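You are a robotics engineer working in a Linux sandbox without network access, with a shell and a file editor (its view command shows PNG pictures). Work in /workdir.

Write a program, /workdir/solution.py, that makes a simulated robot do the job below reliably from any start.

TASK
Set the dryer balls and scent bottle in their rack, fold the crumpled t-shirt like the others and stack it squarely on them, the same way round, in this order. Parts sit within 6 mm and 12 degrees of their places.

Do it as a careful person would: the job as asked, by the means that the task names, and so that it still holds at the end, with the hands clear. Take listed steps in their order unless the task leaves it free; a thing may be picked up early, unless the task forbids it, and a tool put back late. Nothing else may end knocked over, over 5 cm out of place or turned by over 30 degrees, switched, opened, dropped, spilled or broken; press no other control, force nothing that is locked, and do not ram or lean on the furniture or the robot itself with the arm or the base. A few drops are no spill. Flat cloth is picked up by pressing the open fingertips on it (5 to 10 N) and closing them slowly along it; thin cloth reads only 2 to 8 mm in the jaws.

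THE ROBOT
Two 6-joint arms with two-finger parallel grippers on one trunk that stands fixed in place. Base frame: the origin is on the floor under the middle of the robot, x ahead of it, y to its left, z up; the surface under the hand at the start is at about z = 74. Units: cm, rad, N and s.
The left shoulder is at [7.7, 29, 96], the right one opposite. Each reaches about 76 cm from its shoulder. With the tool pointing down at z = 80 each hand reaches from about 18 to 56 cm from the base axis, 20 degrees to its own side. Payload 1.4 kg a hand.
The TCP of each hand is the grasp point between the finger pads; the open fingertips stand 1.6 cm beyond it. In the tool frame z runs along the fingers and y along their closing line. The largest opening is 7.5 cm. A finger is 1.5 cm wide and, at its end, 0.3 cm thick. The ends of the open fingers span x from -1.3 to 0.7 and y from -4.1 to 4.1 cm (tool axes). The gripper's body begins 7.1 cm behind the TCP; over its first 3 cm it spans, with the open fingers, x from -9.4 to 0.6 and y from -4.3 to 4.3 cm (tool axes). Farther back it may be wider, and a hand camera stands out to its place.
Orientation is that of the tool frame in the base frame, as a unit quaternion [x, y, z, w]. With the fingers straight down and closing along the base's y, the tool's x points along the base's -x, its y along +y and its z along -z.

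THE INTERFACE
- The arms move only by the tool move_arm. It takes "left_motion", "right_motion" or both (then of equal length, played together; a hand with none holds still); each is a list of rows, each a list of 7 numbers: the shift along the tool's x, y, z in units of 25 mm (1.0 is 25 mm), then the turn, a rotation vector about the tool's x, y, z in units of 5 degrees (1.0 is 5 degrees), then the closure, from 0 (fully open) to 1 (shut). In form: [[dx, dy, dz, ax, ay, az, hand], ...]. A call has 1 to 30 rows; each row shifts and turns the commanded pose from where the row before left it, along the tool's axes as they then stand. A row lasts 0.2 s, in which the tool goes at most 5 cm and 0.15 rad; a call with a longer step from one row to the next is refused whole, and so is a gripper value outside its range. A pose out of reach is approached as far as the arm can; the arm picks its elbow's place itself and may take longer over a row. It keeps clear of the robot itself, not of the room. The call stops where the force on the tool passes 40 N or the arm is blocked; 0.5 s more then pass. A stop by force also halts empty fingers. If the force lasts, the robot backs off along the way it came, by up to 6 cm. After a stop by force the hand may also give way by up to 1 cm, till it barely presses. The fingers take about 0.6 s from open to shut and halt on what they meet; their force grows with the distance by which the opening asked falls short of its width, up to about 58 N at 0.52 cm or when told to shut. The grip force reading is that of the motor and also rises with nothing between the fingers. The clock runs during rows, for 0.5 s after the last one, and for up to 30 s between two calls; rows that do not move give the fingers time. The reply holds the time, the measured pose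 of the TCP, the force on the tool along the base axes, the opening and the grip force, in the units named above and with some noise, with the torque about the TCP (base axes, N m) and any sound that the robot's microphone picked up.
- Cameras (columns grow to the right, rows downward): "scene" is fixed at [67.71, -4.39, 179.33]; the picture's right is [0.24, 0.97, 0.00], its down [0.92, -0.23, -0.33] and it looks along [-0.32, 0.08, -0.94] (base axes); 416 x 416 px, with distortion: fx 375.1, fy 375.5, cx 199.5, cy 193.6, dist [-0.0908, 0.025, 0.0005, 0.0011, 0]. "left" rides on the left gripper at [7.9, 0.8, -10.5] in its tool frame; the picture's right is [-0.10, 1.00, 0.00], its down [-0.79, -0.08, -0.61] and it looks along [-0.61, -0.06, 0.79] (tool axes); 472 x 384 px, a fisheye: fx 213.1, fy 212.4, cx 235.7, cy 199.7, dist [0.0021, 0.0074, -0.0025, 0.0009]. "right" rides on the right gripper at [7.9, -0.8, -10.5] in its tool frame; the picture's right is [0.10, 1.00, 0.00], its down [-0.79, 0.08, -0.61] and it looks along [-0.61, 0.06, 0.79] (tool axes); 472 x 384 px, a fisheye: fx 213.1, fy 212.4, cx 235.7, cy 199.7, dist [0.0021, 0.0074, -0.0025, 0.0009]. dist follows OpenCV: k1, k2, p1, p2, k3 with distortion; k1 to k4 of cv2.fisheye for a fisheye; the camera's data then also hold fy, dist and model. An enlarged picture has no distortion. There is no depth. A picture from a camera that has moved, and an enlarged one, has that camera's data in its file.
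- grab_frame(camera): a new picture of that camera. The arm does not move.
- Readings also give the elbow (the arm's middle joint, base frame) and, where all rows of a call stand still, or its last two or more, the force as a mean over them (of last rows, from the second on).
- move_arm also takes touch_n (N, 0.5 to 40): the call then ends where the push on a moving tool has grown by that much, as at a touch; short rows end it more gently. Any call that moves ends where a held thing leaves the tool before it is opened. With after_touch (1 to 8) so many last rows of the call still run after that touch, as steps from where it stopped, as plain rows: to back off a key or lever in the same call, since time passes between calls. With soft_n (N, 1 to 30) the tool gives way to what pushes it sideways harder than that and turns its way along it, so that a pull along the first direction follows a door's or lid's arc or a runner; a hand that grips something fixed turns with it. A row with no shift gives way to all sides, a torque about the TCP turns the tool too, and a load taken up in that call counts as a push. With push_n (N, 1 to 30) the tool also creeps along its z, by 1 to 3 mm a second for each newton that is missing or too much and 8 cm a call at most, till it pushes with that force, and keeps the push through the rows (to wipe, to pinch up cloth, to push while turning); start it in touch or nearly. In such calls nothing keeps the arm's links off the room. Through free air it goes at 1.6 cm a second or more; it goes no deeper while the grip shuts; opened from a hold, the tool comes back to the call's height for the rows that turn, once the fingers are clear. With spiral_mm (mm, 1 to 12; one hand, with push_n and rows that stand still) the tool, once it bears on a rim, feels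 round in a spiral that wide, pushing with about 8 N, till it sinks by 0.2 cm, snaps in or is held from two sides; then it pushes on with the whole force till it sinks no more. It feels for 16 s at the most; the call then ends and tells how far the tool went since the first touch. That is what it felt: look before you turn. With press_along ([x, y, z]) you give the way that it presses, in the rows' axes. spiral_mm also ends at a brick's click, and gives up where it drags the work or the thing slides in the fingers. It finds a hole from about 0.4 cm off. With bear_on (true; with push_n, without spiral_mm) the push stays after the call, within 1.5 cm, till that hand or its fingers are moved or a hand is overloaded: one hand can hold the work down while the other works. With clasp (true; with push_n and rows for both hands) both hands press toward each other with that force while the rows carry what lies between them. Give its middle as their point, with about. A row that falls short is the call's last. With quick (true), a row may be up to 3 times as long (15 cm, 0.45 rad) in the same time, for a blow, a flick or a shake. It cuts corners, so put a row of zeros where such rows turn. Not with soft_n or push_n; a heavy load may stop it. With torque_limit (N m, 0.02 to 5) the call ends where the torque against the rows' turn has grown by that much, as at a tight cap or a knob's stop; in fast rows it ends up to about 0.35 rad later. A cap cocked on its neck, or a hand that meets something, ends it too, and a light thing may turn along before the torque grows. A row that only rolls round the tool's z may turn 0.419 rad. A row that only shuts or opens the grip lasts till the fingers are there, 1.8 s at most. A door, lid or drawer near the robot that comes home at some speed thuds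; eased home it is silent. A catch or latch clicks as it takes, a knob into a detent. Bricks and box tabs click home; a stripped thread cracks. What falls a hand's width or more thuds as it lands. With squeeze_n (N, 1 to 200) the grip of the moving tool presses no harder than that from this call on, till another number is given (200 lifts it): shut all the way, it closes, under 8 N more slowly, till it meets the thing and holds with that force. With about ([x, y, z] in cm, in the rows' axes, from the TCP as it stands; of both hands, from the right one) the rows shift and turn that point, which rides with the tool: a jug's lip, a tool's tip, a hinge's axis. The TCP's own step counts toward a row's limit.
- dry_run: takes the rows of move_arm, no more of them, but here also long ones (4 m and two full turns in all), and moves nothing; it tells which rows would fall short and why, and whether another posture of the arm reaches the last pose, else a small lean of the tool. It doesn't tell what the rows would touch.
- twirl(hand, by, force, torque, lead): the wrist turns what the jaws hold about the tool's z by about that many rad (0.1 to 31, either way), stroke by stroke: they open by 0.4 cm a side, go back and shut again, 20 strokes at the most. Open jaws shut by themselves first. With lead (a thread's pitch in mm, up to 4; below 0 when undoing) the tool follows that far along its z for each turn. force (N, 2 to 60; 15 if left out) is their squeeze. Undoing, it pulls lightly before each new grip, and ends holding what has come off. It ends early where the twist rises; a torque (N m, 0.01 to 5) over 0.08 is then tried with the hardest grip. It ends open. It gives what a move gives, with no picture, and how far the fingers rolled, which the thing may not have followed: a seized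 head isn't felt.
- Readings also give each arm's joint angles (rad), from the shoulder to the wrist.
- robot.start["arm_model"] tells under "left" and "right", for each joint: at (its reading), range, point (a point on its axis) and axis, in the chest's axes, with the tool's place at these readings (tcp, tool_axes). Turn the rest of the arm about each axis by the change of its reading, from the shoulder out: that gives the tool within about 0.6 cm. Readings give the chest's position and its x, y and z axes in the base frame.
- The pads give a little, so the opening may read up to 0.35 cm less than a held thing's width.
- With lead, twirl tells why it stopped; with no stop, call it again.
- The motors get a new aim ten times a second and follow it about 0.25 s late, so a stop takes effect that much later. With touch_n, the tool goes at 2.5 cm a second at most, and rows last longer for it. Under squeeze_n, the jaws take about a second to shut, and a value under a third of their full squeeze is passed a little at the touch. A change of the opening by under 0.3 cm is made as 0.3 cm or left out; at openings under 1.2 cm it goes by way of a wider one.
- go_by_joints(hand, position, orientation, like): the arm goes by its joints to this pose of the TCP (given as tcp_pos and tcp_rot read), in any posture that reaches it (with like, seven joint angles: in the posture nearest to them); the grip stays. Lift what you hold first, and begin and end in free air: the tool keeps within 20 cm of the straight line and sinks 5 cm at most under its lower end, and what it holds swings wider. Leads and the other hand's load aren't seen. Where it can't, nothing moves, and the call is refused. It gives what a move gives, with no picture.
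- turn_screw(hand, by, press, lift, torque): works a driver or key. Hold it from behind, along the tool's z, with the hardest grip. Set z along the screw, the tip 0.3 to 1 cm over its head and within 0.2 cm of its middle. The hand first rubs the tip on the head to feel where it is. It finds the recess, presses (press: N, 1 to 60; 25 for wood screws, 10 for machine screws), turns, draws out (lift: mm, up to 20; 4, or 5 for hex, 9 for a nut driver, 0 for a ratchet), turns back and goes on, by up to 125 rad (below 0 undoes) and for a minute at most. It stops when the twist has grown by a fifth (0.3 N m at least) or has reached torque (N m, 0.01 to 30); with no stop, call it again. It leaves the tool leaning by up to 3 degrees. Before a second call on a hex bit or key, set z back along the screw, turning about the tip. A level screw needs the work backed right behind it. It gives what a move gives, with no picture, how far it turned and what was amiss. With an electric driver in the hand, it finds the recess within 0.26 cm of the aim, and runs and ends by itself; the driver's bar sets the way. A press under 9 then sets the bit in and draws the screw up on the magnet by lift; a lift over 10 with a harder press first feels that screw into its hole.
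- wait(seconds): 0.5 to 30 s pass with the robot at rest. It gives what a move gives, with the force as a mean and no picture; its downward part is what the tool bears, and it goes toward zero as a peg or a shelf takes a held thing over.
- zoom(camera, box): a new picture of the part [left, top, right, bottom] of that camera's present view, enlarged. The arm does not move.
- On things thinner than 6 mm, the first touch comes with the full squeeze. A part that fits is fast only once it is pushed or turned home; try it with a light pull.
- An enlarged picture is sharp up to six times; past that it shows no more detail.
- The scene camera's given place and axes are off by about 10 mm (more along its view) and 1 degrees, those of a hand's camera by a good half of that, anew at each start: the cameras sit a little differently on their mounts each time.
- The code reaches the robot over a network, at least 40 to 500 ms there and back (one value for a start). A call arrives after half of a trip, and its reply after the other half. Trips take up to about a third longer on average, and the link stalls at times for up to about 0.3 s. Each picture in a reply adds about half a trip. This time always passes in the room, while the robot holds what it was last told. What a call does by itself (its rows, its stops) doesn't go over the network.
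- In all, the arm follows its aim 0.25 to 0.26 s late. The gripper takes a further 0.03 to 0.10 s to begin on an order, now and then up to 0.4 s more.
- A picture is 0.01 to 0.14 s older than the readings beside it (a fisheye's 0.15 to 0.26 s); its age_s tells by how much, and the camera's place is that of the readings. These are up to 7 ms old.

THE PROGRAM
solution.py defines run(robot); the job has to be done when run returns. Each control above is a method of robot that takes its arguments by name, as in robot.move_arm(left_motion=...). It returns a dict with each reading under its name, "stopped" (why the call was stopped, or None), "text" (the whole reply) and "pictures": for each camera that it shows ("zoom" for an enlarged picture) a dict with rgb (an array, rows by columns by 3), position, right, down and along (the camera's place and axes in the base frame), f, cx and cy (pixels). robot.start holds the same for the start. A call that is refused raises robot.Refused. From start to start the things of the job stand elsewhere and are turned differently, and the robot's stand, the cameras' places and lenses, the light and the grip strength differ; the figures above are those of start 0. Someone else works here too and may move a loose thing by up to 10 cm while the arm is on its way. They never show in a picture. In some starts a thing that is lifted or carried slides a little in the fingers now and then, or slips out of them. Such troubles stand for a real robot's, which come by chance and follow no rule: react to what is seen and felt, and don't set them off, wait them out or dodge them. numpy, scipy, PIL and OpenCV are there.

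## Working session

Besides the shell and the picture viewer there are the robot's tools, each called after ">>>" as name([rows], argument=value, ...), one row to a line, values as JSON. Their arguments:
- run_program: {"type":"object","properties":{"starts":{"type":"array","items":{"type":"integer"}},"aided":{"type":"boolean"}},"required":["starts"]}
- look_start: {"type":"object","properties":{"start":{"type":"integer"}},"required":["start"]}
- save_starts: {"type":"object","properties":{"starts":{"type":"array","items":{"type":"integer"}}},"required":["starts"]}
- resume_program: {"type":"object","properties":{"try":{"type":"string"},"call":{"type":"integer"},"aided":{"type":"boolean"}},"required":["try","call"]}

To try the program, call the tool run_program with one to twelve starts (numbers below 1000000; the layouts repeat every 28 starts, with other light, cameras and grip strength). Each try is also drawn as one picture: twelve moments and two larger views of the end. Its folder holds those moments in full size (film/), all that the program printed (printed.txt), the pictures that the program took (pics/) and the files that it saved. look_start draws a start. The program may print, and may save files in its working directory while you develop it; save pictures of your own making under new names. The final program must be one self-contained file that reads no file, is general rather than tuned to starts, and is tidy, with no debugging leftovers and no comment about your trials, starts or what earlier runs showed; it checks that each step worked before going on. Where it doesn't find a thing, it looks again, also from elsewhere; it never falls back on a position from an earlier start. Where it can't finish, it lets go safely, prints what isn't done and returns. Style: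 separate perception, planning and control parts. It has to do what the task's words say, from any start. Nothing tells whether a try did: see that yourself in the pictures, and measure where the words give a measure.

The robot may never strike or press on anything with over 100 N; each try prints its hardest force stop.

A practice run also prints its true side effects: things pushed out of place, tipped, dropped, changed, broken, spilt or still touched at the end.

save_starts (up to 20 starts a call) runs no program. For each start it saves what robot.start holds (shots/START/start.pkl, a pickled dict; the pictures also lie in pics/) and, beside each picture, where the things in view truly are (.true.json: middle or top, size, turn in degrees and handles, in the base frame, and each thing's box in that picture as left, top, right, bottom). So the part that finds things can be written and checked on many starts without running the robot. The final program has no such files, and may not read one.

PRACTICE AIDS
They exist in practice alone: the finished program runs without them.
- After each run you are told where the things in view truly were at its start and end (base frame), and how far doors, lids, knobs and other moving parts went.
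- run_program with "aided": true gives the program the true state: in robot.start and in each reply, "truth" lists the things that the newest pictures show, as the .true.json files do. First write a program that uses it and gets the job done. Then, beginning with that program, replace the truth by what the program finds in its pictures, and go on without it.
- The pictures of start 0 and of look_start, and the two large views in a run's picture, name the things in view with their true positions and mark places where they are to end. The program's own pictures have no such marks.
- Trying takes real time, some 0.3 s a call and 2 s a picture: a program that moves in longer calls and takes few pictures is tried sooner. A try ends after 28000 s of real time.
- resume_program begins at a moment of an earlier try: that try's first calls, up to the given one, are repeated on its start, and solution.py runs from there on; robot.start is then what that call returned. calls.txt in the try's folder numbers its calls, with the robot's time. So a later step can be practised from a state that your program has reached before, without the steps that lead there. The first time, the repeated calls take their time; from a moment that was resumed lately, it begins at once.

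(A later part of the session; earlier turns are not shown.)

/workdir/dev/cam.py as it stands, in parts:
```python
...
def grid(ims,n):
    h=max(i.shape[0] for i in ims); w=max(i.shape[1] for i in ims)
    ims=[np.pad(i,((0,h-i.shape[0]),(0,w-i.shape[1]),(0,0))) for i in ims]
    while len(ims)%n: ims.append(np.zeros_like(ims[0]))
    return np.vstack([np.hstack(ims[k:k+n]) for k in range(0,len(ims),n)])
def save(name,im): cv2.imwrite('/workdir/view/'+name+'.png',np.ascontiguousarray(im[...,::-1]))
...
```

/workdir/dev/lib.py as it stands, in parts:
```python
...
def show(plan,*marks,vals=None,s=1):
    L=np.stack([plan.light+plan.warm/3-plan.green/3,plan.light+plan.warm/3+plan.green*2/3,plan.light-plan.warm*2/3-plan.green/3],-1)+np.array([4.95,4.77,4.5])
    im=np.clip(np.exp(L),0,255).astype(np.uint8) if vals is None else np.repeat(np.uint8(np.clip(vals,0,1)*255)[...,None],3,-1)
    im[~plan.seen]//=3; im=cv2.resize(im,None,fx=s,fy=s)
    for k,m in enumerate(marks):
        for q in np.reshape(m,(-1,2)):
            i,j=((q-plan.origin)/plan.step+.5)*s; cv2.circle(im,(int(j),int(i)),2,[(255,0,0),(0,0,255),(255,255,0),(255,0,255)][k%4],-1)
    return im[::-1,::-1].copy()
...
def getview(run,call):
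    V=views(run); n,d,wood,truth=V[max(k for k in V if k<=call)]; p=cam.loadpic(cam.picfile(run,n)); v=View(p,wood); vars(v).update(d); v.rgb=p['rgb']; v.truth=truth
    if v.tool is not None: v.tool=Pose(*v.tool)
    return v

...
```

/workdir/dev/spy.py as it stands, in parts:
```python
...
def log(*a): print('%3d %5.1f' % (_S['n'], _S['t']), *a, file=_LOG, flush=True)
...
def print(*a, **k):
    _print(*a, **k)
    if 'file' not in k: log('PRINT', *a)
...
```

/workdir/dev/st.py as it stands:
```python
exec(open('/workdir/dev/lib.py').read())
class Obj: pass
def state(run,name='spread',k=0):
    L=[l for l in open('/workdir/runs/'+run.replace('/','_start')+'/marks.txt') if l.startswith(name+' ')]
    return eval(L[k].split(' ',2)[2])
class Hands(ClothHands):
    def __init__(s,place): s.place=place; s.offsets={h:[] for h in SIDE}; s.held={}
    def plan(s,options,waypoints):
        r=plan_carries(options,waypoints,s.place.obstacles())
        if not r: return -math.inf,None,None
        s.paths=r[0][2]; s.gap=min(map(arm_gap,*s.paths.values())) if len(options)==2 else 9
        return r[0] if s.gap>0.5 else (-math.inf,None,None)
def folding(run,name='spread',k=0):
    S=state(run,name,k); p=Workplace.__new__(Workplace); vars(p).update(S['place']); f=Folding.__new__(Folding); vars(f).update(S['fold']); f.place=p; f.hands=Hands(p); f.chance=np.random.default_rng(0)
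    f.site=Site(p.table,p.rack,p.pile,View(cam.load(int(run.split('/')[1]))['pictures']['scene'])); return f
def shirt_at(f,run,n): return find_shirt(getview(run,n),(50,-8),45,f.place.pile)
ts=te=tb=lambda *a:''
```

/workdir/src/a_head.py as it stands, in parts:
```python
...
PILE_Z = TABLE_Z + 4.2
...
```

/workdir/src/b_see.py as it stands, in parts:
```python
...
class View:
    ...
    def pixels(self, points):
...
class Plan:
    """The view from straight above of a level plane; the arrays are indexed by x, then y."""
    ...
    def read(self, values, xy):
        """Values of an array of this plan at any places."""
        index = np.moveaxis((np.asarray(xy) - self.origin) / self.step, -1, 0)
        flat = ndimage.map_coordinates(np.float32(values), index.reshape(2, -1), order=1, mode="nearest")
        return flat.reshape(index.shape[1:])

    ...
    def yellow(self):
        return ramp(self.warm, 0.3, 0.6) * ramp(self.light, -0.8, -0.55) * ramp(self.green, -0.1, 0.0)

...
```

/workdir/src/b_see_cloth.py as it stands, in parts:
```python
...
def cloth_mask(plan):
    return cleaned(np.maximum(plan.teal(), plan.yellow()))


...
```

```bash
cd /workdir; cat > dev/t56.py <<'E'
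import re,glob,sys
for f in sorted(glob.glob('/workdir/runs/0[56][0-9]_start*/log.txt')):
    if int(f.split('/')[3][:3])<int(sys.argv[1]): continue
    L=open(f).read().splitlines()
    for i,l in enumerate(L):
        if re.search(r' half \[',l) and i+2<len(L) and 'sight' in L[i+1]:
            out=[]
            for m in L[i+1:i+3]:
                q=re.search(r'sight (\w+) \[(.*?)\] guess \[(.*?)\] offset \[(.*?)\] ([\d.]+)',m)
                if q: out.append('%s %s g(%s) o(%s) %s'%(m.split()[0],q[1][0],' '.join(q[3].split()[:2]),' '.join(q[4].split()),q[5]))
            pk=next((re.sub(' +',' ',m.split('size')[1].split('TRUE')[0]) for m in L[i:i+40] if ' package ' in m),'')
            print(f.split('/')[3].replace('_start','/').ljust(7),' | '.join(o.ljust(44) for o in out),pk)
E
python dev/t56.py 57; cat dev/hv.py | head -30; grep -n "sight left\|miss left" runs/061_start11/log.txt | sed -E 's/ +/ /g' | sed -n 1,30p | cut -c1-120
```

```text
060/0   274 l g(0.5 -0.1) o(0.4 0.3 -0.) 1.00        | 275 r g(1.1 0.5) o(0.6 0.3 0.2) 1.00          [21.8 20.3] fill 0.90 
060/11  572 l g(-2.3 -0.6) o(-3.9 3.4 -1.1) 1.00     | 573 r g(0.7 -0.6) o(-0.1 -1.3 0.1) 1.00       [23.2 26.3] fill 0.87 
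060/13  324 l g(-1.9 -0.3) o(-14.1 -4.6 3.) 1.00     | 325 r g(-0.6 2.6) o(-1.4 2.8 -0.1) 1.00       [21.4 21. ] fill 0.86 
060/16  528 l g(1.1 -0.2) o(-2.5 2.3 -1.3) 1.00      | 529 r g(0.4 0.1) o(0.2 0.3 0.8) 1.00          [21.9 20.3] fill 0.88 
060/18  441 l g(1. 0.2) o(1.3 0.1 0.1) 1.00          | 442 r g(1.9 0.5) o(1.4 -0.1 3.6) 1.00         [22.8 22.8] fill 0.83 
060/2   455 l g(1.5 0.5) o(2. -0.4 -0.3) 0.81        | 456 r g(3.5 3.) o(0.5 1.9 0.5) 1.00           [22.1 22.1] fill 0.81 
060/20  390 l g(-0.1 -0.5) o(-0.2 -0.5 -0.3) 1.00    | 391 r g(-0.7 -0.1) o(-0.8 -0.3 0.1) 1.00      [24.1 21.6] fill 0.79 
060/22  303 l g(-0.2 -0.3) o(0.5 0.5 -0.) 0.99       | 304 r g(2.1 1.2) o(2. 0.6 1.4) 1.00          
060/3   392 l g(0.1 0.3) o(0.6 -0.6 0.2) 0.99        | 393 r g(0.4 1.6) o(0.8 0.5 0.5) 1.00          [22.1 20.5] fill 0.87 
060/7   294 l g(1.2 0.2) o(1.2 0. 0.) 0.94           | 295 r g(0.1 1.) o(0.4 1. 1.1) 1.00            [21.7 20.8] fill 0.90 
060/9   282 l g(-0.8 -0.1) o(-0.5 0.2 0.5) 0.99      | 283 r g(-0.2 0.5) o(-0.8 0.2 -0.3) 1.00       [21.3 19.9] fill 0.89 
061/10  357 l g(2.8 1.1) o(2.1 0.5 0.6) 1.00         | 358 r g(-0.8 1.9) o(-0.3 2.1 0.4) 1.00        [23. 19.] fill 0.88 
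061/10  378 l g(2.1 0.5) o(1.9 0.1 0.7) 1.00         | 379 r g(-0.3 2.1) o(-0.3 2.1 0.4) 1.00        [23. 19.] fill 0.88 
061/11  299 l g(-2.8 -0.1) o(-6.5 4.9 -1.) 0.89      | 300 r g(-1.5 0.4) o(-2.1 -0.3 0.5) 1.00       [23.2 22.1] fill 0.80 
061/12  457 l g(1. -0.3) o(0.7 -0.3 0.) 1.00         | 458 r g(0.7 0.5) o(-0.5 0.3 0.2) 1.00         [22.4 20. ] fill 0.85 
061/15  306 l g(0.7 0.2) o(1.1 1.3 0.8) 1.00         | 307 r g(1.1 1.) o(1.1 0.9 0.7) 1.00           [24.1 17.9] fill 0.89 
061/16  311 l g(1.9 -0.5) o(1. 0.4 -0.7) 1.00        | 312 r g(0.8 -0.4) o(0.8 0.4 0.7) 1.00         [22.9 18. ] fill 0.89 
061/2   282 l g(0.1 0.5) o(0.5 0.6 0.7) 1.00         | 283 r g(0.3 1.3) o(-0.3 1.5 0.5) 1.00         [23.1 18.5] fill 0.90 
061/21  292 l g(1.3 -0.3) o(-0.3 0.3 0.7) 1.00       | 293 r g(3. 1.2) o(2.6 2.8 -0.4) 0.99          [23.2 18.8] fill 0.90 
061/25  279 l g(0.1 -0.3) o(0. 0.5 0.1) 1.00         | 280 r g(0.5 -0.4) o(0.2 -0.3 0.4) 1.00       
061/25  338 l g(-0. 0.5) o(0.2 -0.1 0.) 1.00         | 339 r g(0.1 -0.3) o(0.3 -0.6 0.1) 0.96       
061/25  379 l g(0.2 -0.1) o(-0.4 0.8 0.) 1.00        | 380 r g(0.3 -0.5) o(0.2 -0.3 0.3) 1.00        [22.2 16.6] fill 0.88 
061/25  803 l g(0. 0.2) o(-0.2 0.5 -0.1) 0.99        | 804 r g(1.3 -0.5) o(0.7 -0.9 0.3) 1.00       
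061/27  298 l g(-0.3 0.5) o(-0.6 -4.5 0.7) 0.99      | 299 r g(-0.2 2.1) o(-0.1 2.6 -0.) 1.00       
061/5   396 l g(-1. -0.2) o(0.8 0.2 0.9) 1.00        | 397 r g(-0.4 1.7) o(-0.3 1.9 0.) 1.00         [22.9 19.7] fill 0.87 
061/8   312 l g(0.1 1.2) o(2.5 -0.4 -0.) 0.81        | 313 r g(1.2 3.) o(0.8 2.2 -0.) 1.00           [21.8 17.6] fill 0.89 
# hv.py RUN/START:call,call ... : the pictures at these calls
exec(open('/workdir/dev/lib.py').read())
import sys
ims=[]; o=dict(n='4',c='100,120,380,384',s='1.35')
for a in sys.argv[1:]:
    if '=' in a: o[a[0]]=a[2:]; continue
for a in sys.argv[1:]:
    if '=' in a: continue
    r,ks=a.split(':')
    for k in map(int,ks.split(',')):
        v=getview(r,k); im=v.rgb; l,t,rr,b=map(int,o['c'].split(','))
        im=im[t:b,l:rr] if im.shape[1]==472 else cv2.resize(im,(rr-l,b-t),interpolation=cv2.INTER_AREA)
        s=float(o['s']); im=cv2.resize(im,None,fx=s,fy=s,interpolation=cv2.INTER_CUBIC); im=(255*(im/255.)**.7).astype(np.uint8)
        cv2.putText(im,f'{r}:{k}',(4,14),0,.45,(255,255,0)); ims.append(im)
cam.save('a',cam.grid(ims,min(int(o['n']),len(ims))))
42:184 286.3 sight left [47.2 -6.3] guess [0. 0. 0.] offset [-1.6 1.4 0.1] 0.83
45:193 295.2 miss left [-0.3 -0. -0. ] 0.93 z 73.7
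58:208 326.6 sight left [53.9 5.5] guess [-1.7 1.2 -0. ] offset [-2.4 0. -0.3] 1.00
61:215 333.3 miss left [-0.3 -0.2 0. ] 1.00 z 73.7
72:230 365.0 sight left [61.4 8.8] guess [-2.9 -0.1 -0. ] offset [-3.5 -0.2 -0.6] 1.00
74:234 369.3 miss left [ 0.4 -0.3 0. ] 1.00 z 72.5
90:260 411.7 sight left [41.6 13.6] guess [-2.8 -0. -0. ] offset [-2.5 -0. 0. ] 0.98
92:265 416.5 miss left [ 0.2 -0.2 0. ] 1.00 z 74.1
114:299 473.7 sight left [56.7 0.3] guess [-2.8 -0.1 -0. ] offset [-6.5 4.9 -1. ] 0.89
118:303 480.4 sight left [27.7 -0.6] guess [-3.1 1. -0. ] offset [-0.8 1.9 -0.4] 1.00
121:310 487.1 miss left [ 0.2 -0. -0. ] 1.00 z 73.2
125:319 497.8 miss left [-0.3 0.7 0. ] 0.95 z 73.4
137:336 542.9 sight left [38.3 4.3] guess [-1.3 1.5 -0. ] offset [-1.5 0.8 -0.7] 1.00
140:342 548.7 miss left [-0.5 -0.2 -0. ] 1.00 z 73.6
152:357 580.0 sight left [44.5 9.9] guess [-1.9 0.2 -0. ] offset [-2.4 0.2 0.3] 0.98
155:363 585.8 miss left [ 0.2 -0.2 -0. ] 0.95 z 73.6
166:376 632.5 sight left [36.1 7.2] guess [-1.4 0.3 -0. ] offset [-1.8 0.8 -0.4] 1.00
169:382 638.1 miss left [ 0.3 -0.5 0. ] 1.00 z 73.6
178:394 673.5 sight left [32.2 -1.3] guess [-0.9 1.4 -0. ] offset [-1.5 1.5 -0.1] 1.00
181:401 680.1 miss left [-0.7 -0. -0. ] 1.00 z 73.7
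194:415 722.9 sight left [65. 5.5] guess [-3.3 0.9 -0. ] offset [-3.4 1. -0.3] 1.00
197:421 728.8 miss left [ 0.1 -0.9 0. ] 1.00 z 72.4
200:431 738.4 miss left [ 0.1 -0.3 0. ] 1.00 z 72.3
210:443 774.2 sight left [ 29.5 -21.9] guess [-1.8 0.9 -0. ] offset [-0. 2.3 -0.3] 1.00
213:448 779.4 miss left [ 0. -0.3 0. ] 1.00 z 73.0
237:476 874.2 sight left [ 37.5 -11.4] guess [-0.8 1.3 -0. ] offset [-1.5 1.3 -0.2] 0.91
240:481 879.1 miss left [-0.3 -0.4 0. ] 1.00 z 73.8
262:519 951.4 sight left [44.9 4. ] guess [-1.8 0.5 -0. ] offset [-1.5 0.2 -0.1] 1.00
265:525 957.2 miss left [-0.4 0.2 -0. ] 1.00 z 74.2
274:537 983.7 sight left [31.6 0.7] guess [-1.7 1.2 -0. ] offset [-1.2 1.1 -0.1] 1.00
```

```bash
cd /workdir; python dev/hv.py 061/11:299,300 061/27:298 060/13:324 060/11:572 060/16:528 061/2:282 061/8:312 c=0,0,472,384 s=0.8 n=4; cat dev/lib.py; grep -n "class View" -A75 src/b_see.py
```

```text
import glob,numpy as np
np.set_printoptions(precision=2,suppress=True,linewidth=220)
for _f in sorted(glob.glob('/workdir/src/*.py')): exec(compile(open(_f).read(),_f,'exec'))
import cam,pickle,json,time
def show(plan,*marks,vals=None,s=1):
    L=np.stack([plan.light+plan.warm/3-plan.green/3,plan.light+plan.warm/3+plan.green*2/3,plan.light-plan.warm*2/3-plan.green/3],-1)+np.array([4.95,4.77,4.5])
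    im=np.clip(np.exp(L),0,255).astype(np.uint8) if vals is None else np.repeat(np.uint8(np.clip(vals,0,1)*255)[...,None],3,-1)
    im[~plan.seen]//=3; im=cv2.resize(im,None,fx=s,fy=s)
    for k,m in enumerate(marks):
        for q in np.reshape(m,(-1,2)):
            i,j=((q-plan.origin)/plan.step+.5)*s; cv2.circle(im,(int(j),int(i)),2,[(255,0,0),(0,0,255),(255,255,0),(255,0,255)][k%4],-1)
    return im[::-1,::-1].copy()
def handview(i,e,h):
    s=cam.load(i); tool=Pose(np.array(s[h+'_tcp_pos']),Rotation.from_quat(s[h+'_tcp_rot']).as_matrix())
    v=View(s['pictures'][h]); ME=mount_error(v,tool); W=wood_tone(v)
    tool=Pose(*e['pose'][h]); v=View(e['pic'],W); v.position=v.position+tool.rot@ME; v.tool=tool; v.opening=e['opening'][h]
    return v
def draw(v,rgb,*sets,s=2,box=None):
    im=cv2.resize((255*(rgb/255.)**.75).astype(np.uint8),None,fx=s,fy=s,interpolation=cv2.INTER_CUBIC)
    for k,P in enumerate(sets):
        for u in v.pixels(P).reshape(-1,2):
            if np.abs(u).max()<2000: cv2.circle(im,tuple(np.int32((u+.5)*s)),1,[(0,255,0),(255,0,0),(0,0,255)][k],-1)
    return im
log=lambda *a:None
def views(run):
    out={}; f=open('/workdir/runs/'+run.replace('/','_start')+'/views.pkl','rb')
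    while True:
        try: r=pickle.load(f); out[r[0]]=r
        except EOFError: return out
def getview(run,call):
    V=views(run); n,d,wood,truth=V[max(k for k in V if k<=call)]; p=cam.loadpic(cam.picfile(run,n)); v=View(p,wood); vars(v).update(d); v.rgb=p['rgb']; v.truth=truth
    if v.tool is not None: v.tool=Pose(*v.tool)
    return v

def zoomview(run,call):
    V=views(run); return getview(run,max(k for k in V if k<=call and V[k][1]['tool'] is None and 'zoom' in cam.picfile(run,k)))
def looks(run): return [l for l in open('/workdir/runs/'+run.replace('/','_start')+'/log.txt') if re.search(r'^\d+ +[\d.]+ shirt \[',l)]
25:class View:
26-    """A picture with its camera. Tones are counted from those of the bare table."""
27-
28-    def __init__(self, picture, wood=(0.0, 0.0, 0.0)):
29-        self.tone = tones(np.asarray(picture["rgb"])) - np.float32(wood)
30-        self.position = np.array(picture["position"], float)
31-        self.axes = np.array([picture["right"], picture["down"], picture["along"]], float)
32-        self.focal = np.array([picture["f"], picture.get("fy", picture["f"])], float)
33-        self.centre = np.array([picture["cx"], picture["cy"]], float)
34-        self.dist, self.fisheye = picture.get("dist"), picture.get("model") == "fisheye"
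35-        self.lit = (np.asarray(picture["rgb"]).max(axis=-1) > 6) | (not self.fisheye)
36-        self.tool, self.opening, self.screens = None, 0.0, []
37-
38-    def pixels(self, points):
39-        x, y, z = np.moveaxis((np.asarray(points, float) - self.position) @ self.axes.T, -1, 0)
40-        k = self.dist
41-        if self.fisheye:
42-            r = np.maximum(np.hypot(x, y), 1e-9)
43-            t = np.arctan2(r, z)
44-            scale = t * np.polyval([k[3], k[2], k[1], k[0], 1.0], t * t) / r
45-            x, y = x * scale, y * scale
46-        else:
47-            x, y = x / np.maximum(z, 1e-3), y / np.maximum(z, 1e-3)
48-            if k is not None:
49-                r2 = x * x + y * y
50-                gain = np.polyval([k[4], k[1], k[0], 1.0], r2)
51-                x, y = (x * gain + 2 * k[2] * x * y + k[3] * (r2 + 2 * x * x),
52-                        y * gain + k[2] * (r2 + 2 * y * y) + 2 * k[3] * x * y)
53-        return np.stack([x, y], axis=-1) * self.focal + self.centre
54-
55-    def tone_at(self, points):
56-        """The tones at a 2-D array of points."""
57-        uv = self.pixels(points).astype(np.float32)
58-        return cv2.remap(self.tone, uv, None, cv2.INTER_LINEAR, borderMode=cv2.BORDER_REPLICATE)
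59-
60-    def sees(self, points):
61-        """Whether each point is in plain view."""
62-        uv = np.round(np.clip(self.pixels(points), -1, self.lit.shape[::-1])).astype(int)
63-        seen = np.pad(self.lit, (0, 1))[uv[..., 1], uv[..., 0]]
64-        rays = points - self.position
65-        reach = length(rays)
66-        if self.fisheye:
67-            seen &= rays @ self.axes[2] > 0.48 * reach
68-        if self.tool is not None:
69-            seen &= ~self._behind_own_hand(rays)
70-        for centre, radius in self.screens:
71-            along = rays @ (centre - self.position) / reach
72-            seen &= (length(centre - self.position) ** 2 - along ** 2 > radius ** 2) | (along < 0) | (along > reach)
73-        return seen
74-
75-    def _behind_own_hand(self, rays):
76-        def levelled(tool_rays):
77-            x, y, z = np.moveaxis(tool_rays @ LEVEL_AXES.T, -1, 0)
78-            return LEVEL_F * x / np.maximum(z, 1e-3), LEVEL_F * y / np.maximum(z, 1e-3)
79-
80-        u, v = levelled(rays @ self.tool.rot)
81-        camera = (self.position - self.tool.pos) @ self.tool.rot
82-        hidden = np.zeros(u.shape, bool)
83-        for side in (-1, 1):
84-            apex = np.array([FINGER_APEX[0], side * (FINGER_APEX[1] - 3.75 + self.opening / 2), FINGER_APEX[2]])
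85-            apex_u, apex_v = levelled(apex - camera)
86-            out, down = side * (u - apex_u), v - apex_v
87-            hidden |= (down > 170) | ((down > -8) & (out > -13) & (out < 12 + np.maximum(0.7 * down, 1.3 * down - 35)))
88-        return hidden
89-
90-    def miss(self, points, centre):
91-        """By how much the lines of sight to the points miss a centre."""
92-        rays = points - self.position
93-        return length(np.cross(rays, centre - self.position)) / length(rays)
94-
95-    def onto(self, ray, z):
96-        return self.position + ray * (z - self.position[2]) / ray[2]
97-
98-
99-class Plan:
100-    """The view from straight above of a level plane; the arrays are indexed by x, then y."""
```

View /workdir/view/a.png

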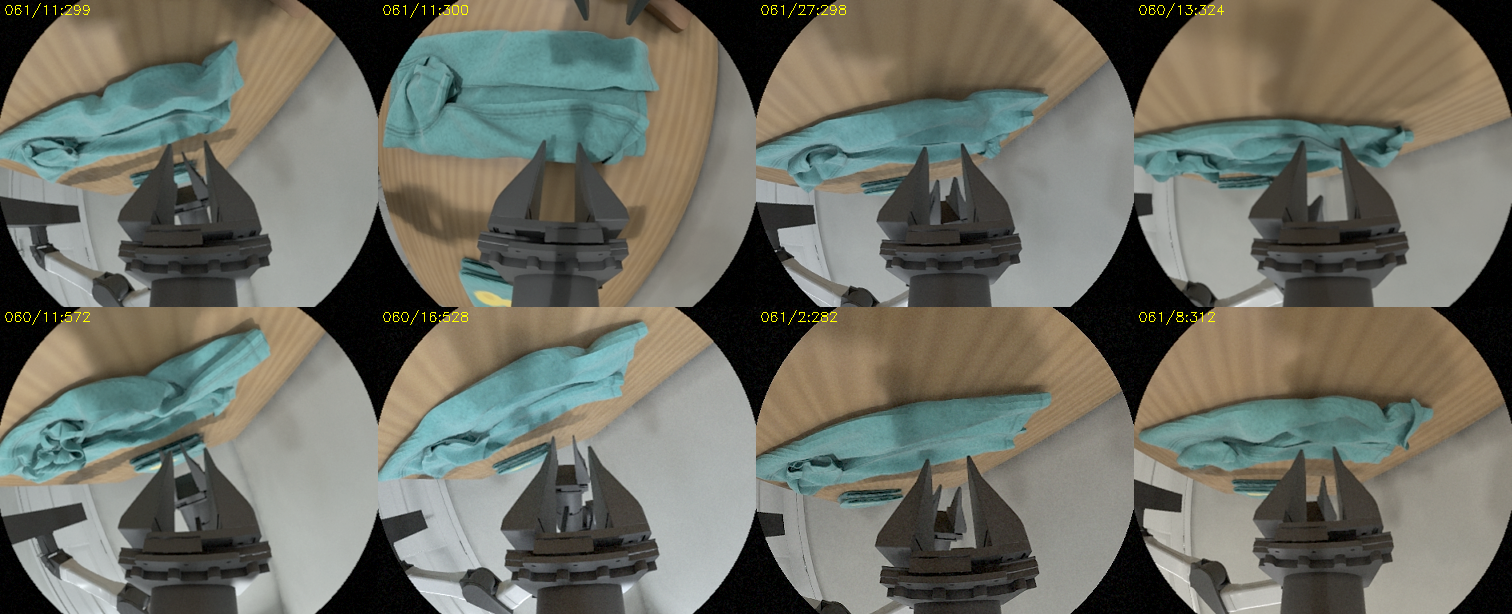

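```bash
cd /workdir; cat dev/t51.py; cat dev/t55.py; cat runs/061_start5/calls.txt | head -5; nproc
```

```text
exec(open('/workdir/dev/st.py').read())
import sys
from multiprocessing import Pool
class Got(Exception): pass
def job(r):
    f=folding(r); f.mishaps=0; out=[r+' long site %s %.0f'%(f.site.for_lay[LAY_FAR_AWAY][0].origin,f.site.for_lay[LAY_FAR_AWAY][0].heading)]
    def pinch(shirt,p,*a): raise Got({h:(q.spot[:2].round().tolist(),q.tilt) for h,q in p.items()})
    f.hands.pinch=pinch
    for k,l in enumerate(looks(r)):
        if k<3: continue
        shirt=shirt_at(f,r,int(l.split()[0]))
        if shirt is None: continue
        collar,body=find_neck(shirt); lays=[]; t=time.time(); fr=collar or body
        try: f.lay_anew(shirt,collar,body,lays,False); g=None
        except Got as e: g=e.args[0]
        except Trouble as e: g=e
        out.append('  %2d area %4.0f %s %s %s -> %s %s %.0fs'%(k,shirt.area,'C' if collar else 'B' if body else '-','%4.0f'%wrap(fr.heading) if fr else '    ','up' if shirt.face_up else 'dn',lays,g,time.time()-t))
    return '\n'.join(out)
with Pool(2) as p:
    for o in p.imap(job,sys.argv[1:]): print(o)
import re,glob,numpy as np
rows=[]
for f in sorted(glob.glob('/workdir/runs/06[01]_start*/log.txt')):
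    k=-1
    for l in open(f):
        m=re.search(r'shirt \[(.*?)\] area (\d+) collar \[(.*?)\] (-?\d+) ([\d.]+) body \[(.*?)\] (-?\d+) ([\d.]+) (\w+) TRUE.*neck \[(.*?)\]',l)
        if not m: continue
        k+=1
        A=lambda s:np.array(s.split(),float)
        c,b,n=A(m[3]),A(m[6]),A(m[10])[:2]
        if int(m[2])<800 or m[9]=='True' or float(m[5])<.2: continue
        rows.append((float(m[5]),f.split('/')[3].replace('_start','/'),k,int(m[2]),float(m[8]),np.linalg.norm(c-n),np.linalg.norm(b-n),np.linalg.norm(c-b),(int(m[4])-int(m[7])+180)%360-180,(int(m[7])+180)%360-180))
for r in sorted(rows): print('%.2f %-7s %2d area %4d misfit %.2f | collar err %4.1f body err %4.1f | apart %4.1f turn %4d | head %4d'%r)
1 2.5 s move_arm
2 3.3 s go_by_joints
3 4.2 s go_by_joints
4 4.4 s grab_frame
5 4.8 s grab_frame
2
```

```bash
cd /workdir; grep -h " over \[\|overhangs" runs/06[01]_start*/log.txt | sed -E 's/ +/ /g' | cut -c1-170; grep -H -A1 " jut " runs/06[01]_start*/log.txt | grep -v '^--' | sed -E 's/ +/ /g; s/runs.//; s/.log.txt//; s/top.*//' | cut -c1-170
```

```text
429 593.3 overhangs [-0.4 0.5 1. -0. ] edges [-10.8 -9.1 10.9 9. ]
429 593.3 over [ 1. -1.7] -0.8 ON PILE centre [-0.9 -0.4] neck [11.4 -0.9] corners [-9. -8.6 10.2 -7.4 9.9 9. -9.4 8.4] hem [ 3.8 -2.6 5.1 -4.7]
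514 771.6 overhangs [0.5 0.6 0.4 1.9] edges [-10.9 -9.2 11. 9. ]
514 771.6 over [-0.2 0.2] -0.2 ON PILE centre [-0.9 1.4] neck [11.1 2. ] corners [-8.6 -8.6 11.3 -2.2 10.4 9.4 -8.7 6.3] hem [-0. 7.1 6.8 -1.6]
370 571.3 overhangs [ 0.5 -0.4 0.2 0.9] edges [-10.8 -9.1 11.1 9.1]
370 571.3 over [0.3 0.6] -1.2 ON PILE centre [-1.5 1.2] neck [10.6 0.1] corners [-11.1 -5.6 9.4 -5.9 10.5 8.2 -10.1 9. ] hem [-0.9 8.2 0.3 -6.3]
332 491.7 overhangs [ 1.9 0.3 -0.7 0.1] edges [-10.8 -9.1 11. 9. ]
332 491.7 over [-0.9 0.2] -0.2 ON PILE centre [-2.5 0.4] neck [9.1 0.5] corners [ 9.4 -4.1 8.7 8.6 -12.3 8.5 -11.9 -6.8] hem [ 5. 1.2 5.8 -0.1]
341 536.3 overhangs [0.7 1.2 0.7 0.3] edges [-10.6 -9.2 11.3 9.3]
341 536.3 over [ 0.7 -0.1] -0.9 ON PILE centre [-1. -1.1] neck [10.6 -1.7] corners [-10.6 -7.6 8.4 -9.8 10.4 6. -8.5 9.9] hem [ 5.4 -2.9 3. -4.5]
437 711.4 overhangs [ 0.5 2.6 0.7 -0.4] edges [-11. -9.2 11. 9. ]
437 711.4 over [ 0.9 -0.7] 0.5 ON PILE centre [-1.8 -1.6] neck [10.2 -3.5] corners [ 8.6 -8.7 8.9 4.8 -9.4 7.6 -11.3 -8.9] hem [ 7.8 -4.2 0.4 -11.5]
451 738.3 overhangs [ 2. 1.2 -1. 0.6] edges [-11. -9.2 11. 9. ]
451 738.3 over [9. 9.] 6.9 ON PILE centre [-3.4 -0.2] neck [ 8.6 -1.8] corners [ 6.1 -8.1 7. 6.4 -10.8 8.6 -12.8 -8. ] hem [ 6.1 -2.7 -0.8 -10.3]
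371 553.3 overhangs [ 0.3 -0.4 -0. -0.5] edges [-10.8 -9.3 11.1 9.2]
371 553.3 over [0.2 0.2] -1.6 ON PILE centre [-0.7 -0.3] neck [ 9.4 -1.3] corners [-9.8 -7.2 9.7 -8. 10.4 5.5 -9.3 8.2] hem [ 5.6 1.6 6.4 -1.7]
060_start0:295 446.9 jut 0.9 duck [-5.1 0.3]
060_start0-295 446.9 package [50. 0.2] 9.3 size [21.8 20.3] fill 0.90 TRUE c [48.9 0. 75.7] open 0.26 neck [60.4 1.9 74.7] 
060_start11:604 909.7 jut 1.3 duck [-3.6 -2.1]
060_start11-604 909.7 package [49.7 -7.6] 0.7 size [23.2 26.3] fill 0.87 TRUE c [ 48. -10. 75.3] open 0.34 neck [59.5 -9.3 74.3] 
060_start13:359 478.8 jut 0.7 duck [-5. 0.6]
060_start13-359 478.8 package [ 50.7 -19.9] 10.0 size [21.4 21. ] fill 0.86 TRUE c [ 48.5 -17.8 75.8] open 0.25 neck [ 54.9 -18.1 76.5] 
060_start16:547 762.1 jut 0.8 duck [-4.6 -0. ]
060_start16-547 762.1 package [ 52.8 -15.3] 5.9 size [21.9 20.3] fill 0.88 TRUE c [ 51.7 -15.4 75.7] open 0.26 neck [ 62.9 -13.7 74.6] 
060_start18:463 646.1 jut 1.7 duck [-4.8 3.4]
060_start18-463 646.1 package [ 48.8 -23.6] 11.5 size [22.8 22.8] fill 0.83 TRUE c [ 47.2 -22. 75.5] open 0.28 neck [ 57.9 -15.8 75.5] 
060_start2:476 621.8 jut 1.0 duck [-4.7 0.5]
060_start2-476 621.8 package [ 50.2 -15.3] 12.2 size [22.1 22.1] fill 0.81 TRUE c [ 48.8 -14. 75.7] open 0.26 neck [ 60.2 -12.1 74.2] 
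060_start20:420 539.1 jut 0.8 duck [9. 9.]
060_start20-420 539.1 package [ 44.3 -14.1] 14.2 size [24.1 21.6] fill 0.79 TRUE c [ 41.5 -15.4 75.7] open 0.29 neck [ 50.1 -16.2 75.7] 
060_start3:415 570.7 jut 1.1 duck [-5. 0.5]
060_start3-415 570.7 package [53.2 -3.5] -0.1 size [22.1 20.5] fill 0.87 TRUE c [51.5 -2.6 75.4] open 0.25 neck [62.9 -3.5 74.9] 
060_start7:315 515.1 jut 0.5 duck [-6. -0.3]
060_start7-315 515.1 package [46.5 -1.4] -0.0 size [21.7 20.8] fill 0.90 TRUE c [45.8 -1. 75.6] open 0.26 neck [57. -2.1 75.8] 
060_start9:312 579.2 jut 0.4 duck [-4.7 0.9]
060_start9-312 579.2 package [46.3 0.7] -4.0 size [21.3 19.9] fill 0.89 TRUE c [45.2 0.7 75.8] open 0.24 neck [56.2 -0.5 74.7] 
061_start10:398 547.7 jut 1.1 duck [-4.3 1.3]
061_start10-398 547.7 package [51.4 -2.8] -1.1 size [23. 19.] fill 0.88 TRUE c [49.5 -1.5 75.9] open 0.25 neck [61.3 -2.1 75.6] 
061_start11:331 522.2 jut 0.8 duck [-4.5 2.2]
061_start11-331 522.2 package [45.8 -4.9] 4.5 size [23.2 22.1] fill 0.80 TRUE c [43.5 -4.9 75.6] open 0.27 neck [54.6 -2.8 74.5] 
061_start12:486 728.5 jut 0.8 duck [-4.5 0.6]
061_start12-486 728.5 package [53.4 -4.2] -2.7 size [22.4 20. ] fill 0.85 TRUE c [51.7 -3.1 75.8] open 0.25 neck [64.1 -2.6 75.5] 
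061_start15:346 597.0 jut 0.7 duck [-3.5 2.2]
061_start15-346 597.0 package [ 56.6 -20.1] 9.4 size [24.1 17.9] fill 0.89 TRUE c [ 55.9 -19.8 75.7] open 0.26 neck [ 68.2 -16.5 74.2] 
061_start16:351 533.5 jut 0.8 duck [-4.1 0.5]
061_start16-351 533.5 package [ 56.7 -19.5] 9.1 size [22.9 18. ] fill 0.89 TRUE c [ 55.1 -19.6 75.8] open 0.24 neck [ 67.2 -17.7 74.4] 
061_start2:311 454.5 jut 0.4 duck [-3.8 0.2]
061_start2-311 454.5 package [ 50.7 -16.9] 9.5 size [23.1 18.5] fill 0.90 TRUE c [ 49.6 -15.4 75.6] open 0.25 neck [ 61.2 -12.8 74.4] 
061_start21:322 497.6 jut 0.5 duck [-3.7 1.2]
061_start21-322 497.6 package [56.5 -1.3] 5.8 size [23.2 18.8] fill 0.90 TRUE c [55.3 -1.4 75.6] open 0.26 neck [66.9 0.5 74.2] 
061_start25:420 636.7 jut 0.7 duck [-4.5 2.6]
061_start25-420 636.7 package [44.7 0.4] -0.2 size [22.2 16.6] fill 0.88 TRUE c [44.5 -0.2 76. ] open 0.21 neck [55. 0.5 74.3] 
061_start5:417 672.8 jut 0.7 duck [-6. -0.4]
061_start5-417 672.8 package [ 50.1 -23.4] 34.5 size [22.9 19.7] fill 0.87 TRUE c [ 48.4 -23. 75.7] open 0.25 neck [ 58.5 -15.6 75.2] 
061_start8:353 517.4 jut 0.5 duck [-2.8 -0.4]
061_start8-353 517.4 package [ 51.1 -11.1] 5.1 size [21.8 17.6] fill 0.89 TRUE c [50.5 -9.7 75.7] open 0.23 neck [61.1 -9.5 76.6] 
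```

```bash
cd /workdir; python dev/hv.py 061/5:437,451 c=60,0,420,300 s=1.5 n=2; sed -n '/^437 /,/^470 /p' runs/061_start5/log.txt | sed -E 's/ +/ /g' | cut -c1-200 | head -20; grep -n "def yellow" -A6 src/b_see.py;  grep -n "def teal" -A6 src/b_see.py
```

```text
437 711.4 overhangs [ 0.5 2.6 0.7 -0.4] edges [-11. -9.2 11. 9. ]
437 711.4 over [ 0.9 -0.7] 0.5 ON PILE centre [-1.8 -1.6] neck [10.2 -3.5] corners [ 8.6 -8.7 8.9 4.8 -9.4 7.6 -11.3 -8.9] hem [ 7.8 -4.2 0.4 -11.5]
437 711.4 pinch {'right': (array([ 42.6, -64.4]), 562, 0, 0.9)}
443 723.7 press 2 {'right': 'lag 1.8 F 4'}
444 726.1 shut [0.4]
446 728.1 carried {'right': (array([-0.1, 0. , -0.3]), 0.4)}
451 738.3 overhangs [ 2. 1.2 -1. 0.6] edges [-11. -9.2 11. 9. ]
451 738.3 over [9. 9.] 6.9 ON PILE centre [-3.4 -0.2] neck [ 8.6 -1.8] corners [ 6.1 -8.1 7. 6.4 -10.8 8.6 -12.8 -8. ] hem [ 6.1 -2.7 -0.8 -10.3]
451 738.3 pinch {'right': (array([ 48.2, -63. ]), 353, 24, 0.8)}
459 749.6 press 4 {'right': 'lag 1.8 F 2'}
460 751.3 shut [0.0]
466 757.5 press 0 {'right': 'lag 1.9 F 6'}
467 759.3 shut [0.0]
472 765.0 press 0 {'right': 'lag 2.9 F 8'}
473 767.2 shut [0.0]
473 767.2 PRINT Taking the shirt off the pile: the right hand holds no cloth.
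475 769.8 pinch {'right': (array([ 48.2, -63. ]), 353, 24, 0.8)}
483 778.7 press 4 {'right': 'lag 1.8 F 5'}
484 780.9 shut [0.0]
493 790.6 press 2 {'right': 'lag 2.0 F 5'}
142:    def yellow(self):
143-        return ramp(self.warm, 0.3, 0.6) * ramp(self.light, -0.8, -0.55) * ramp(self.green, -0.1, 0.0)
144-
145-    def neutral(self):
146-        return ramp(self.warm, -0.08, -0.24) * ramp(self.green, 0.42, 0.28)
147-
148-    def white(self):
139:    def teal(self):
140-        return ramp(self.green, 0.24, 0.48)
141-
142-    def yellow(self):
143-        return ramp(self.warm, 0.3, 0.6) * ramp(self.light, -0.8, -0.55) * ramp(self.green, -0.1, 0.0)
144-
145-    def neutral(self):
```

View /workdir/view/a.png

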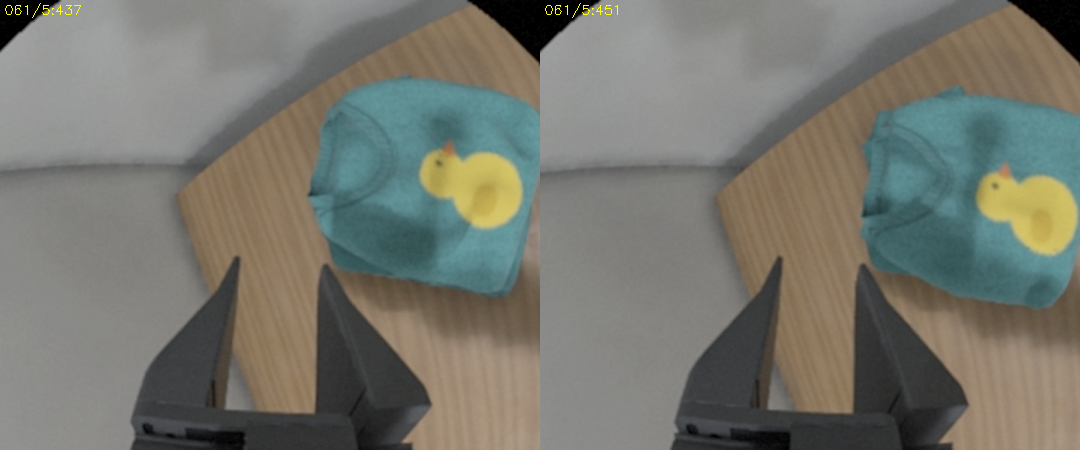

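```bash
cd /workdir; cat dev/st.py; grep -n "pile \[" runs/061_start5/log.txt; cat > /tmp/t.py <<'E'
exec(open('/workdir/dev/lib.py').read())
ims=[]
for k in (437,451):
    v=getview('061/5',k); plan=Plan(v,(48,-72),24.0,PILE_Z+3.5,0.25)
    m=cloth_mask(plan)&plan.seen; print(k,m.sum()/16,(plan.yellow()*m).sum()/16,(plan.yellow()*plan.seen).sum()/16)
    ims+=[show(plan,s=2),show(plan,vals=plan.yellow(),s=2)]
    u=v.pixels(np.array([44,-73,81.])).astype(int); print(u)
    for q in ((44,-72),(42,-72),(46,-72)): print(q,[round(float(plan.read(a,np.array([q]))[0]),2) for a in (plan.warm,plan.light,plan.green)])
cam.save('a',cam.grid(ims,4))
E
cd dev; python /tmp/t.py 2>&1 || PYTHONPATH=. python /tmp/t.py
```

```text
exec(open('/workdir/dev/lib.py').read())
class Obj: pass
def state(run,name='spread',k=0):
    L=[l for l in open('/workdir/runs/'+run.replace('/','_start')+'/marks.txt') if l.startswith(name+' ')]
    return eval(L[k].split(' ',2)[2])
class Hands(ClothHands):
    def __init__(s,place): s.place=place; s.offsets={h:[] for h in SIDE}; s.held={}
    def plan(s,options,waypoints):
        r=plan_carries(options,waypoints,s.place.obstacles())
        if not r: return -math.inf,None,None
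        s.paths=r[0][2]; s.gap=min(map(arm_gap,*s.paths.values())) if len(options)==2 else 9
        return r[0] if s.gap>0.5 else (-math.inf,None,None)
def folding(run,name='spread',k=0):
    S=state(run,name,k); p=Workplace.__new__(Workplace); vars(p).update(S['place']); f=Folding.__new__(Folding); vars(f).update(S['fold']); f.place=p; f.hands=Hands(p); f.chance=np.random.default_rng(0)
    f.site=Site(p.table,p.rack,p.pile,View(cam.load(int(run.split('/')[1]))['pictures']['scene'])); return f
def shirt_at(f,run,n): return find_shirt(getview(run,n),(50,-8),45,f.place.pile)
ts=te=tb=lambda *a:''
38:258 419.6 pile [ 47.1 -74.5] 331.7 match 0.96 1.00 TRUE-seen [ 0.5 -0.4] 1.3
144:419 675.7 pile [ 47.  -74.7] 331.6 match 0.94 1.00 TRUE-seen [ 0.6 -0.2] 1.4
Traceback (most recent call last):
  File "/tmp/t.py", line 1, in <module>
    exec(open('/workdir/dev/lib.py').read())
    ~~~~^^^^^^^^^^^^^^^^^^^^^^^^^^^^^^^^^^^^
  File "<string>", line 4, in <module>
ModuleNotFoundError: No module named 'cam'Traceback (most recent call last):
  File "/tmp/t.py", line 1, in <module>
    exec(open('/workdir/dev/lib.py').read())
    ~~~~^^^^^^^^^^^^^^^^^^^^^^^^^^^^^^^^^^^^
  File "<string>", line 3, in <module>
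  File "/workdir/src/a_head.py", line 13, in <module>
    import cv2
ModuleNotFoundError: No module named 'cv2'
```

```bash
cd /workdir; cp /tmp/t.py dev/t57.py; python dev/t57.py
```

```text
437 346.8125 24.17714 26.289444
[363 133]
(44, -72) [-0.06, 0.41, 0.22]
(42, -72) [0.68, 0.23, 0.04]
(46, -72) [-1.08, -0.08, 0.76]
451 335.5625 22.316856 25.166775
[362 134]
(44, -72) [0.51, 0.42, 0.1]
(42, -72) [0.53, 0.32, 0.1]
(46, -72) [-1.09, -0.03, 0.78]
```

```bash
cd /workdir; for r in 061_start12 061_start11; do echo == $r; sed -n '1,/ shirt \[/p' runs/$r/log.txt | grep -E "ball |PRINT|survey|again|STOP" | sed -E 's/ +/ /g' | cut -c1-150 | head -16; done; grep -h "^.* ball [lr]" runs/06[01]_start*/log.txt | sed -E 's/.*score ([-0-9.]+).*/\1/' | sort -n | head -30 | tr '\n' ' '
```

```text
== 061_start12
 19 14.7 survey [ 30.8 91. -68.8 42.2] balls 6 [0 0 0 0 0 0] [ 36.7 -26.4 74. ]
 65 89.8 ball left [32.5 -7.4] tilt 0 score 1.6 seen [-0.9 1.1 0.4] 0.98 1 true-seen [ 0.5 0.1 -0.4]
 79 110.0 ball left [53.4 7.1] tilt 16 score 1.3 seen [-0.8 0.3 0.2] 0.98 1 true-seen [ 0.1 0.1 -0.2]
 94 131.5 ball left [47.7 -5.7] tilt 20 score 1.2 seen [-1. 0.5 0.3] 0.98 1 true-seen [ 0.2 0.4 -0.3]
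108 151.9 ball left [60.2 -3.9] tilt 40 score 0.8 seen [-1. 0.2 0.3] 0.97 1 true-seen [ 0. 0.3 -0.3]
124 174.0 ball left [66.8 7.6] tilt 44 score 0.7 seen [-0.9 -0.1 0.3] 0.98 1 true-seen [ 0.1 0.3 -0.3]
138 196.7 ball right [ 44. -29.7] tilt 0 score -0.2 seen [-1.5 1.2 0.7] 0.94 1 true-seen [ 0.2 0.3 -0.7]
151 220.2 ball left [37.8 0. ] tilt 0 score 1.6 seen [-2.1 1.8 0. ] 0.46 0 true-seen [16.8 15.5 0.9]
151 220.2 PRINT Racking a ball: the ball is not where it was.
158 225.5 survey [ 30.8 91. -68.8 42.2] balls 1 [0 1 1 1 1 1] [61.6 34.2 74.5]
160 228.9 ball right [ 29.4 -46.6] tilt 0 score 1.5 seen [0.8 0.2 2.1] 0.22 0 true-seen [22.3 63.7 -1.2]
160 228.9 PRINT Racking a ball: the ball is not where it was.
164 231.4 survey [ 30.8 91. -68.8 42.2] balls 1 [0 1 1 1 1 1] [61.6 34.2 74.5]
166 237.1 ball left [28. -0.1] tilt 0 score 1.6 seen [ 2.3 -1.2 -0.5] 0.29 0 true-seen [22.1 18.6 1.4]
166 237.1 PRINT Racking a ball: the ball is not where it was.
172 242.2 survey [ 30.8 91. -68.8 42.2] balls 1 [0 1 1 1 1 1] [61.6 34.2 74.5]
== 061_start11
 19 16.7 survey [ 20. 81. -74.5 47.8] balls 6 [0 0 0 0 0 0] [21.9 -0.8 74. ]
 69 105.8 ball left [29.7 -8. ] tilt 0 score 1.6 seen [1. 3.1 0.4] 0.95 1 true-seen [-0.8 -2.5 -0.4]
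 85 130.2 ball left [31.9 14.3] tilt 0 score 1.6 seen [ 2.3 -0.1 2. ] 0.98 0 true-seen [-2.1 0.2 -2. ]
 87 132.1 again [-2.4 2. -0.9] 0.97
 99 152.8 ball left [41.3 2.4] tilt 0 score 1.6 seen [1.7 0.4 1.1] 0.84 1 true-seen [-1.8 -0.1 -1.1]
102 155.7 again [-1.5 1.6 -0.6] 0.95
115 175.5 ball left [39.8 11. ] tilt 0 score 1.6 seen [-0.4 1.6 0.4] 0.97 1 true-seen [ 0.4 -1.5 -0.4]
131 198.1 ball left [53.9 -0.8] tilt 24 score 1.1 seen [1.5 0.4 0.5] 0.87 1 true-seen [-1.9 -0.1 -0.5]
134 200.9 again [-1.8 1.5 -1.5] 0.97
148 224.3 ball right [ 43. -27.8] tilt 0 score 0.7 seen [-0.2 1. 0.4] 0.97 1 true-seen [-0.1 0. -0.4]
160 248.0 ball left [30 -6] tilt 0 score 1.6 seen [1.7 2.1 0.4] 0.97 1 true-seen [-0.7 -2.5 -0.4]
174 268.5 survey [ 20. 81. -74.5 47.8] balls 0 [1 1 1 1 1 1] [71.5 13.5 74.5]
-3.6 -0.4 -0.2 -0.1 0.0 0.4 0.6 0.6 0.6 0.6 0.7 0.7 0.7 0.8 0.8 0.8 0.8 0.9 1.0 1.0 1.0 1.0 1.0 1.0 1.0 1.1 1.1 1.1 1.1 1.1 
```

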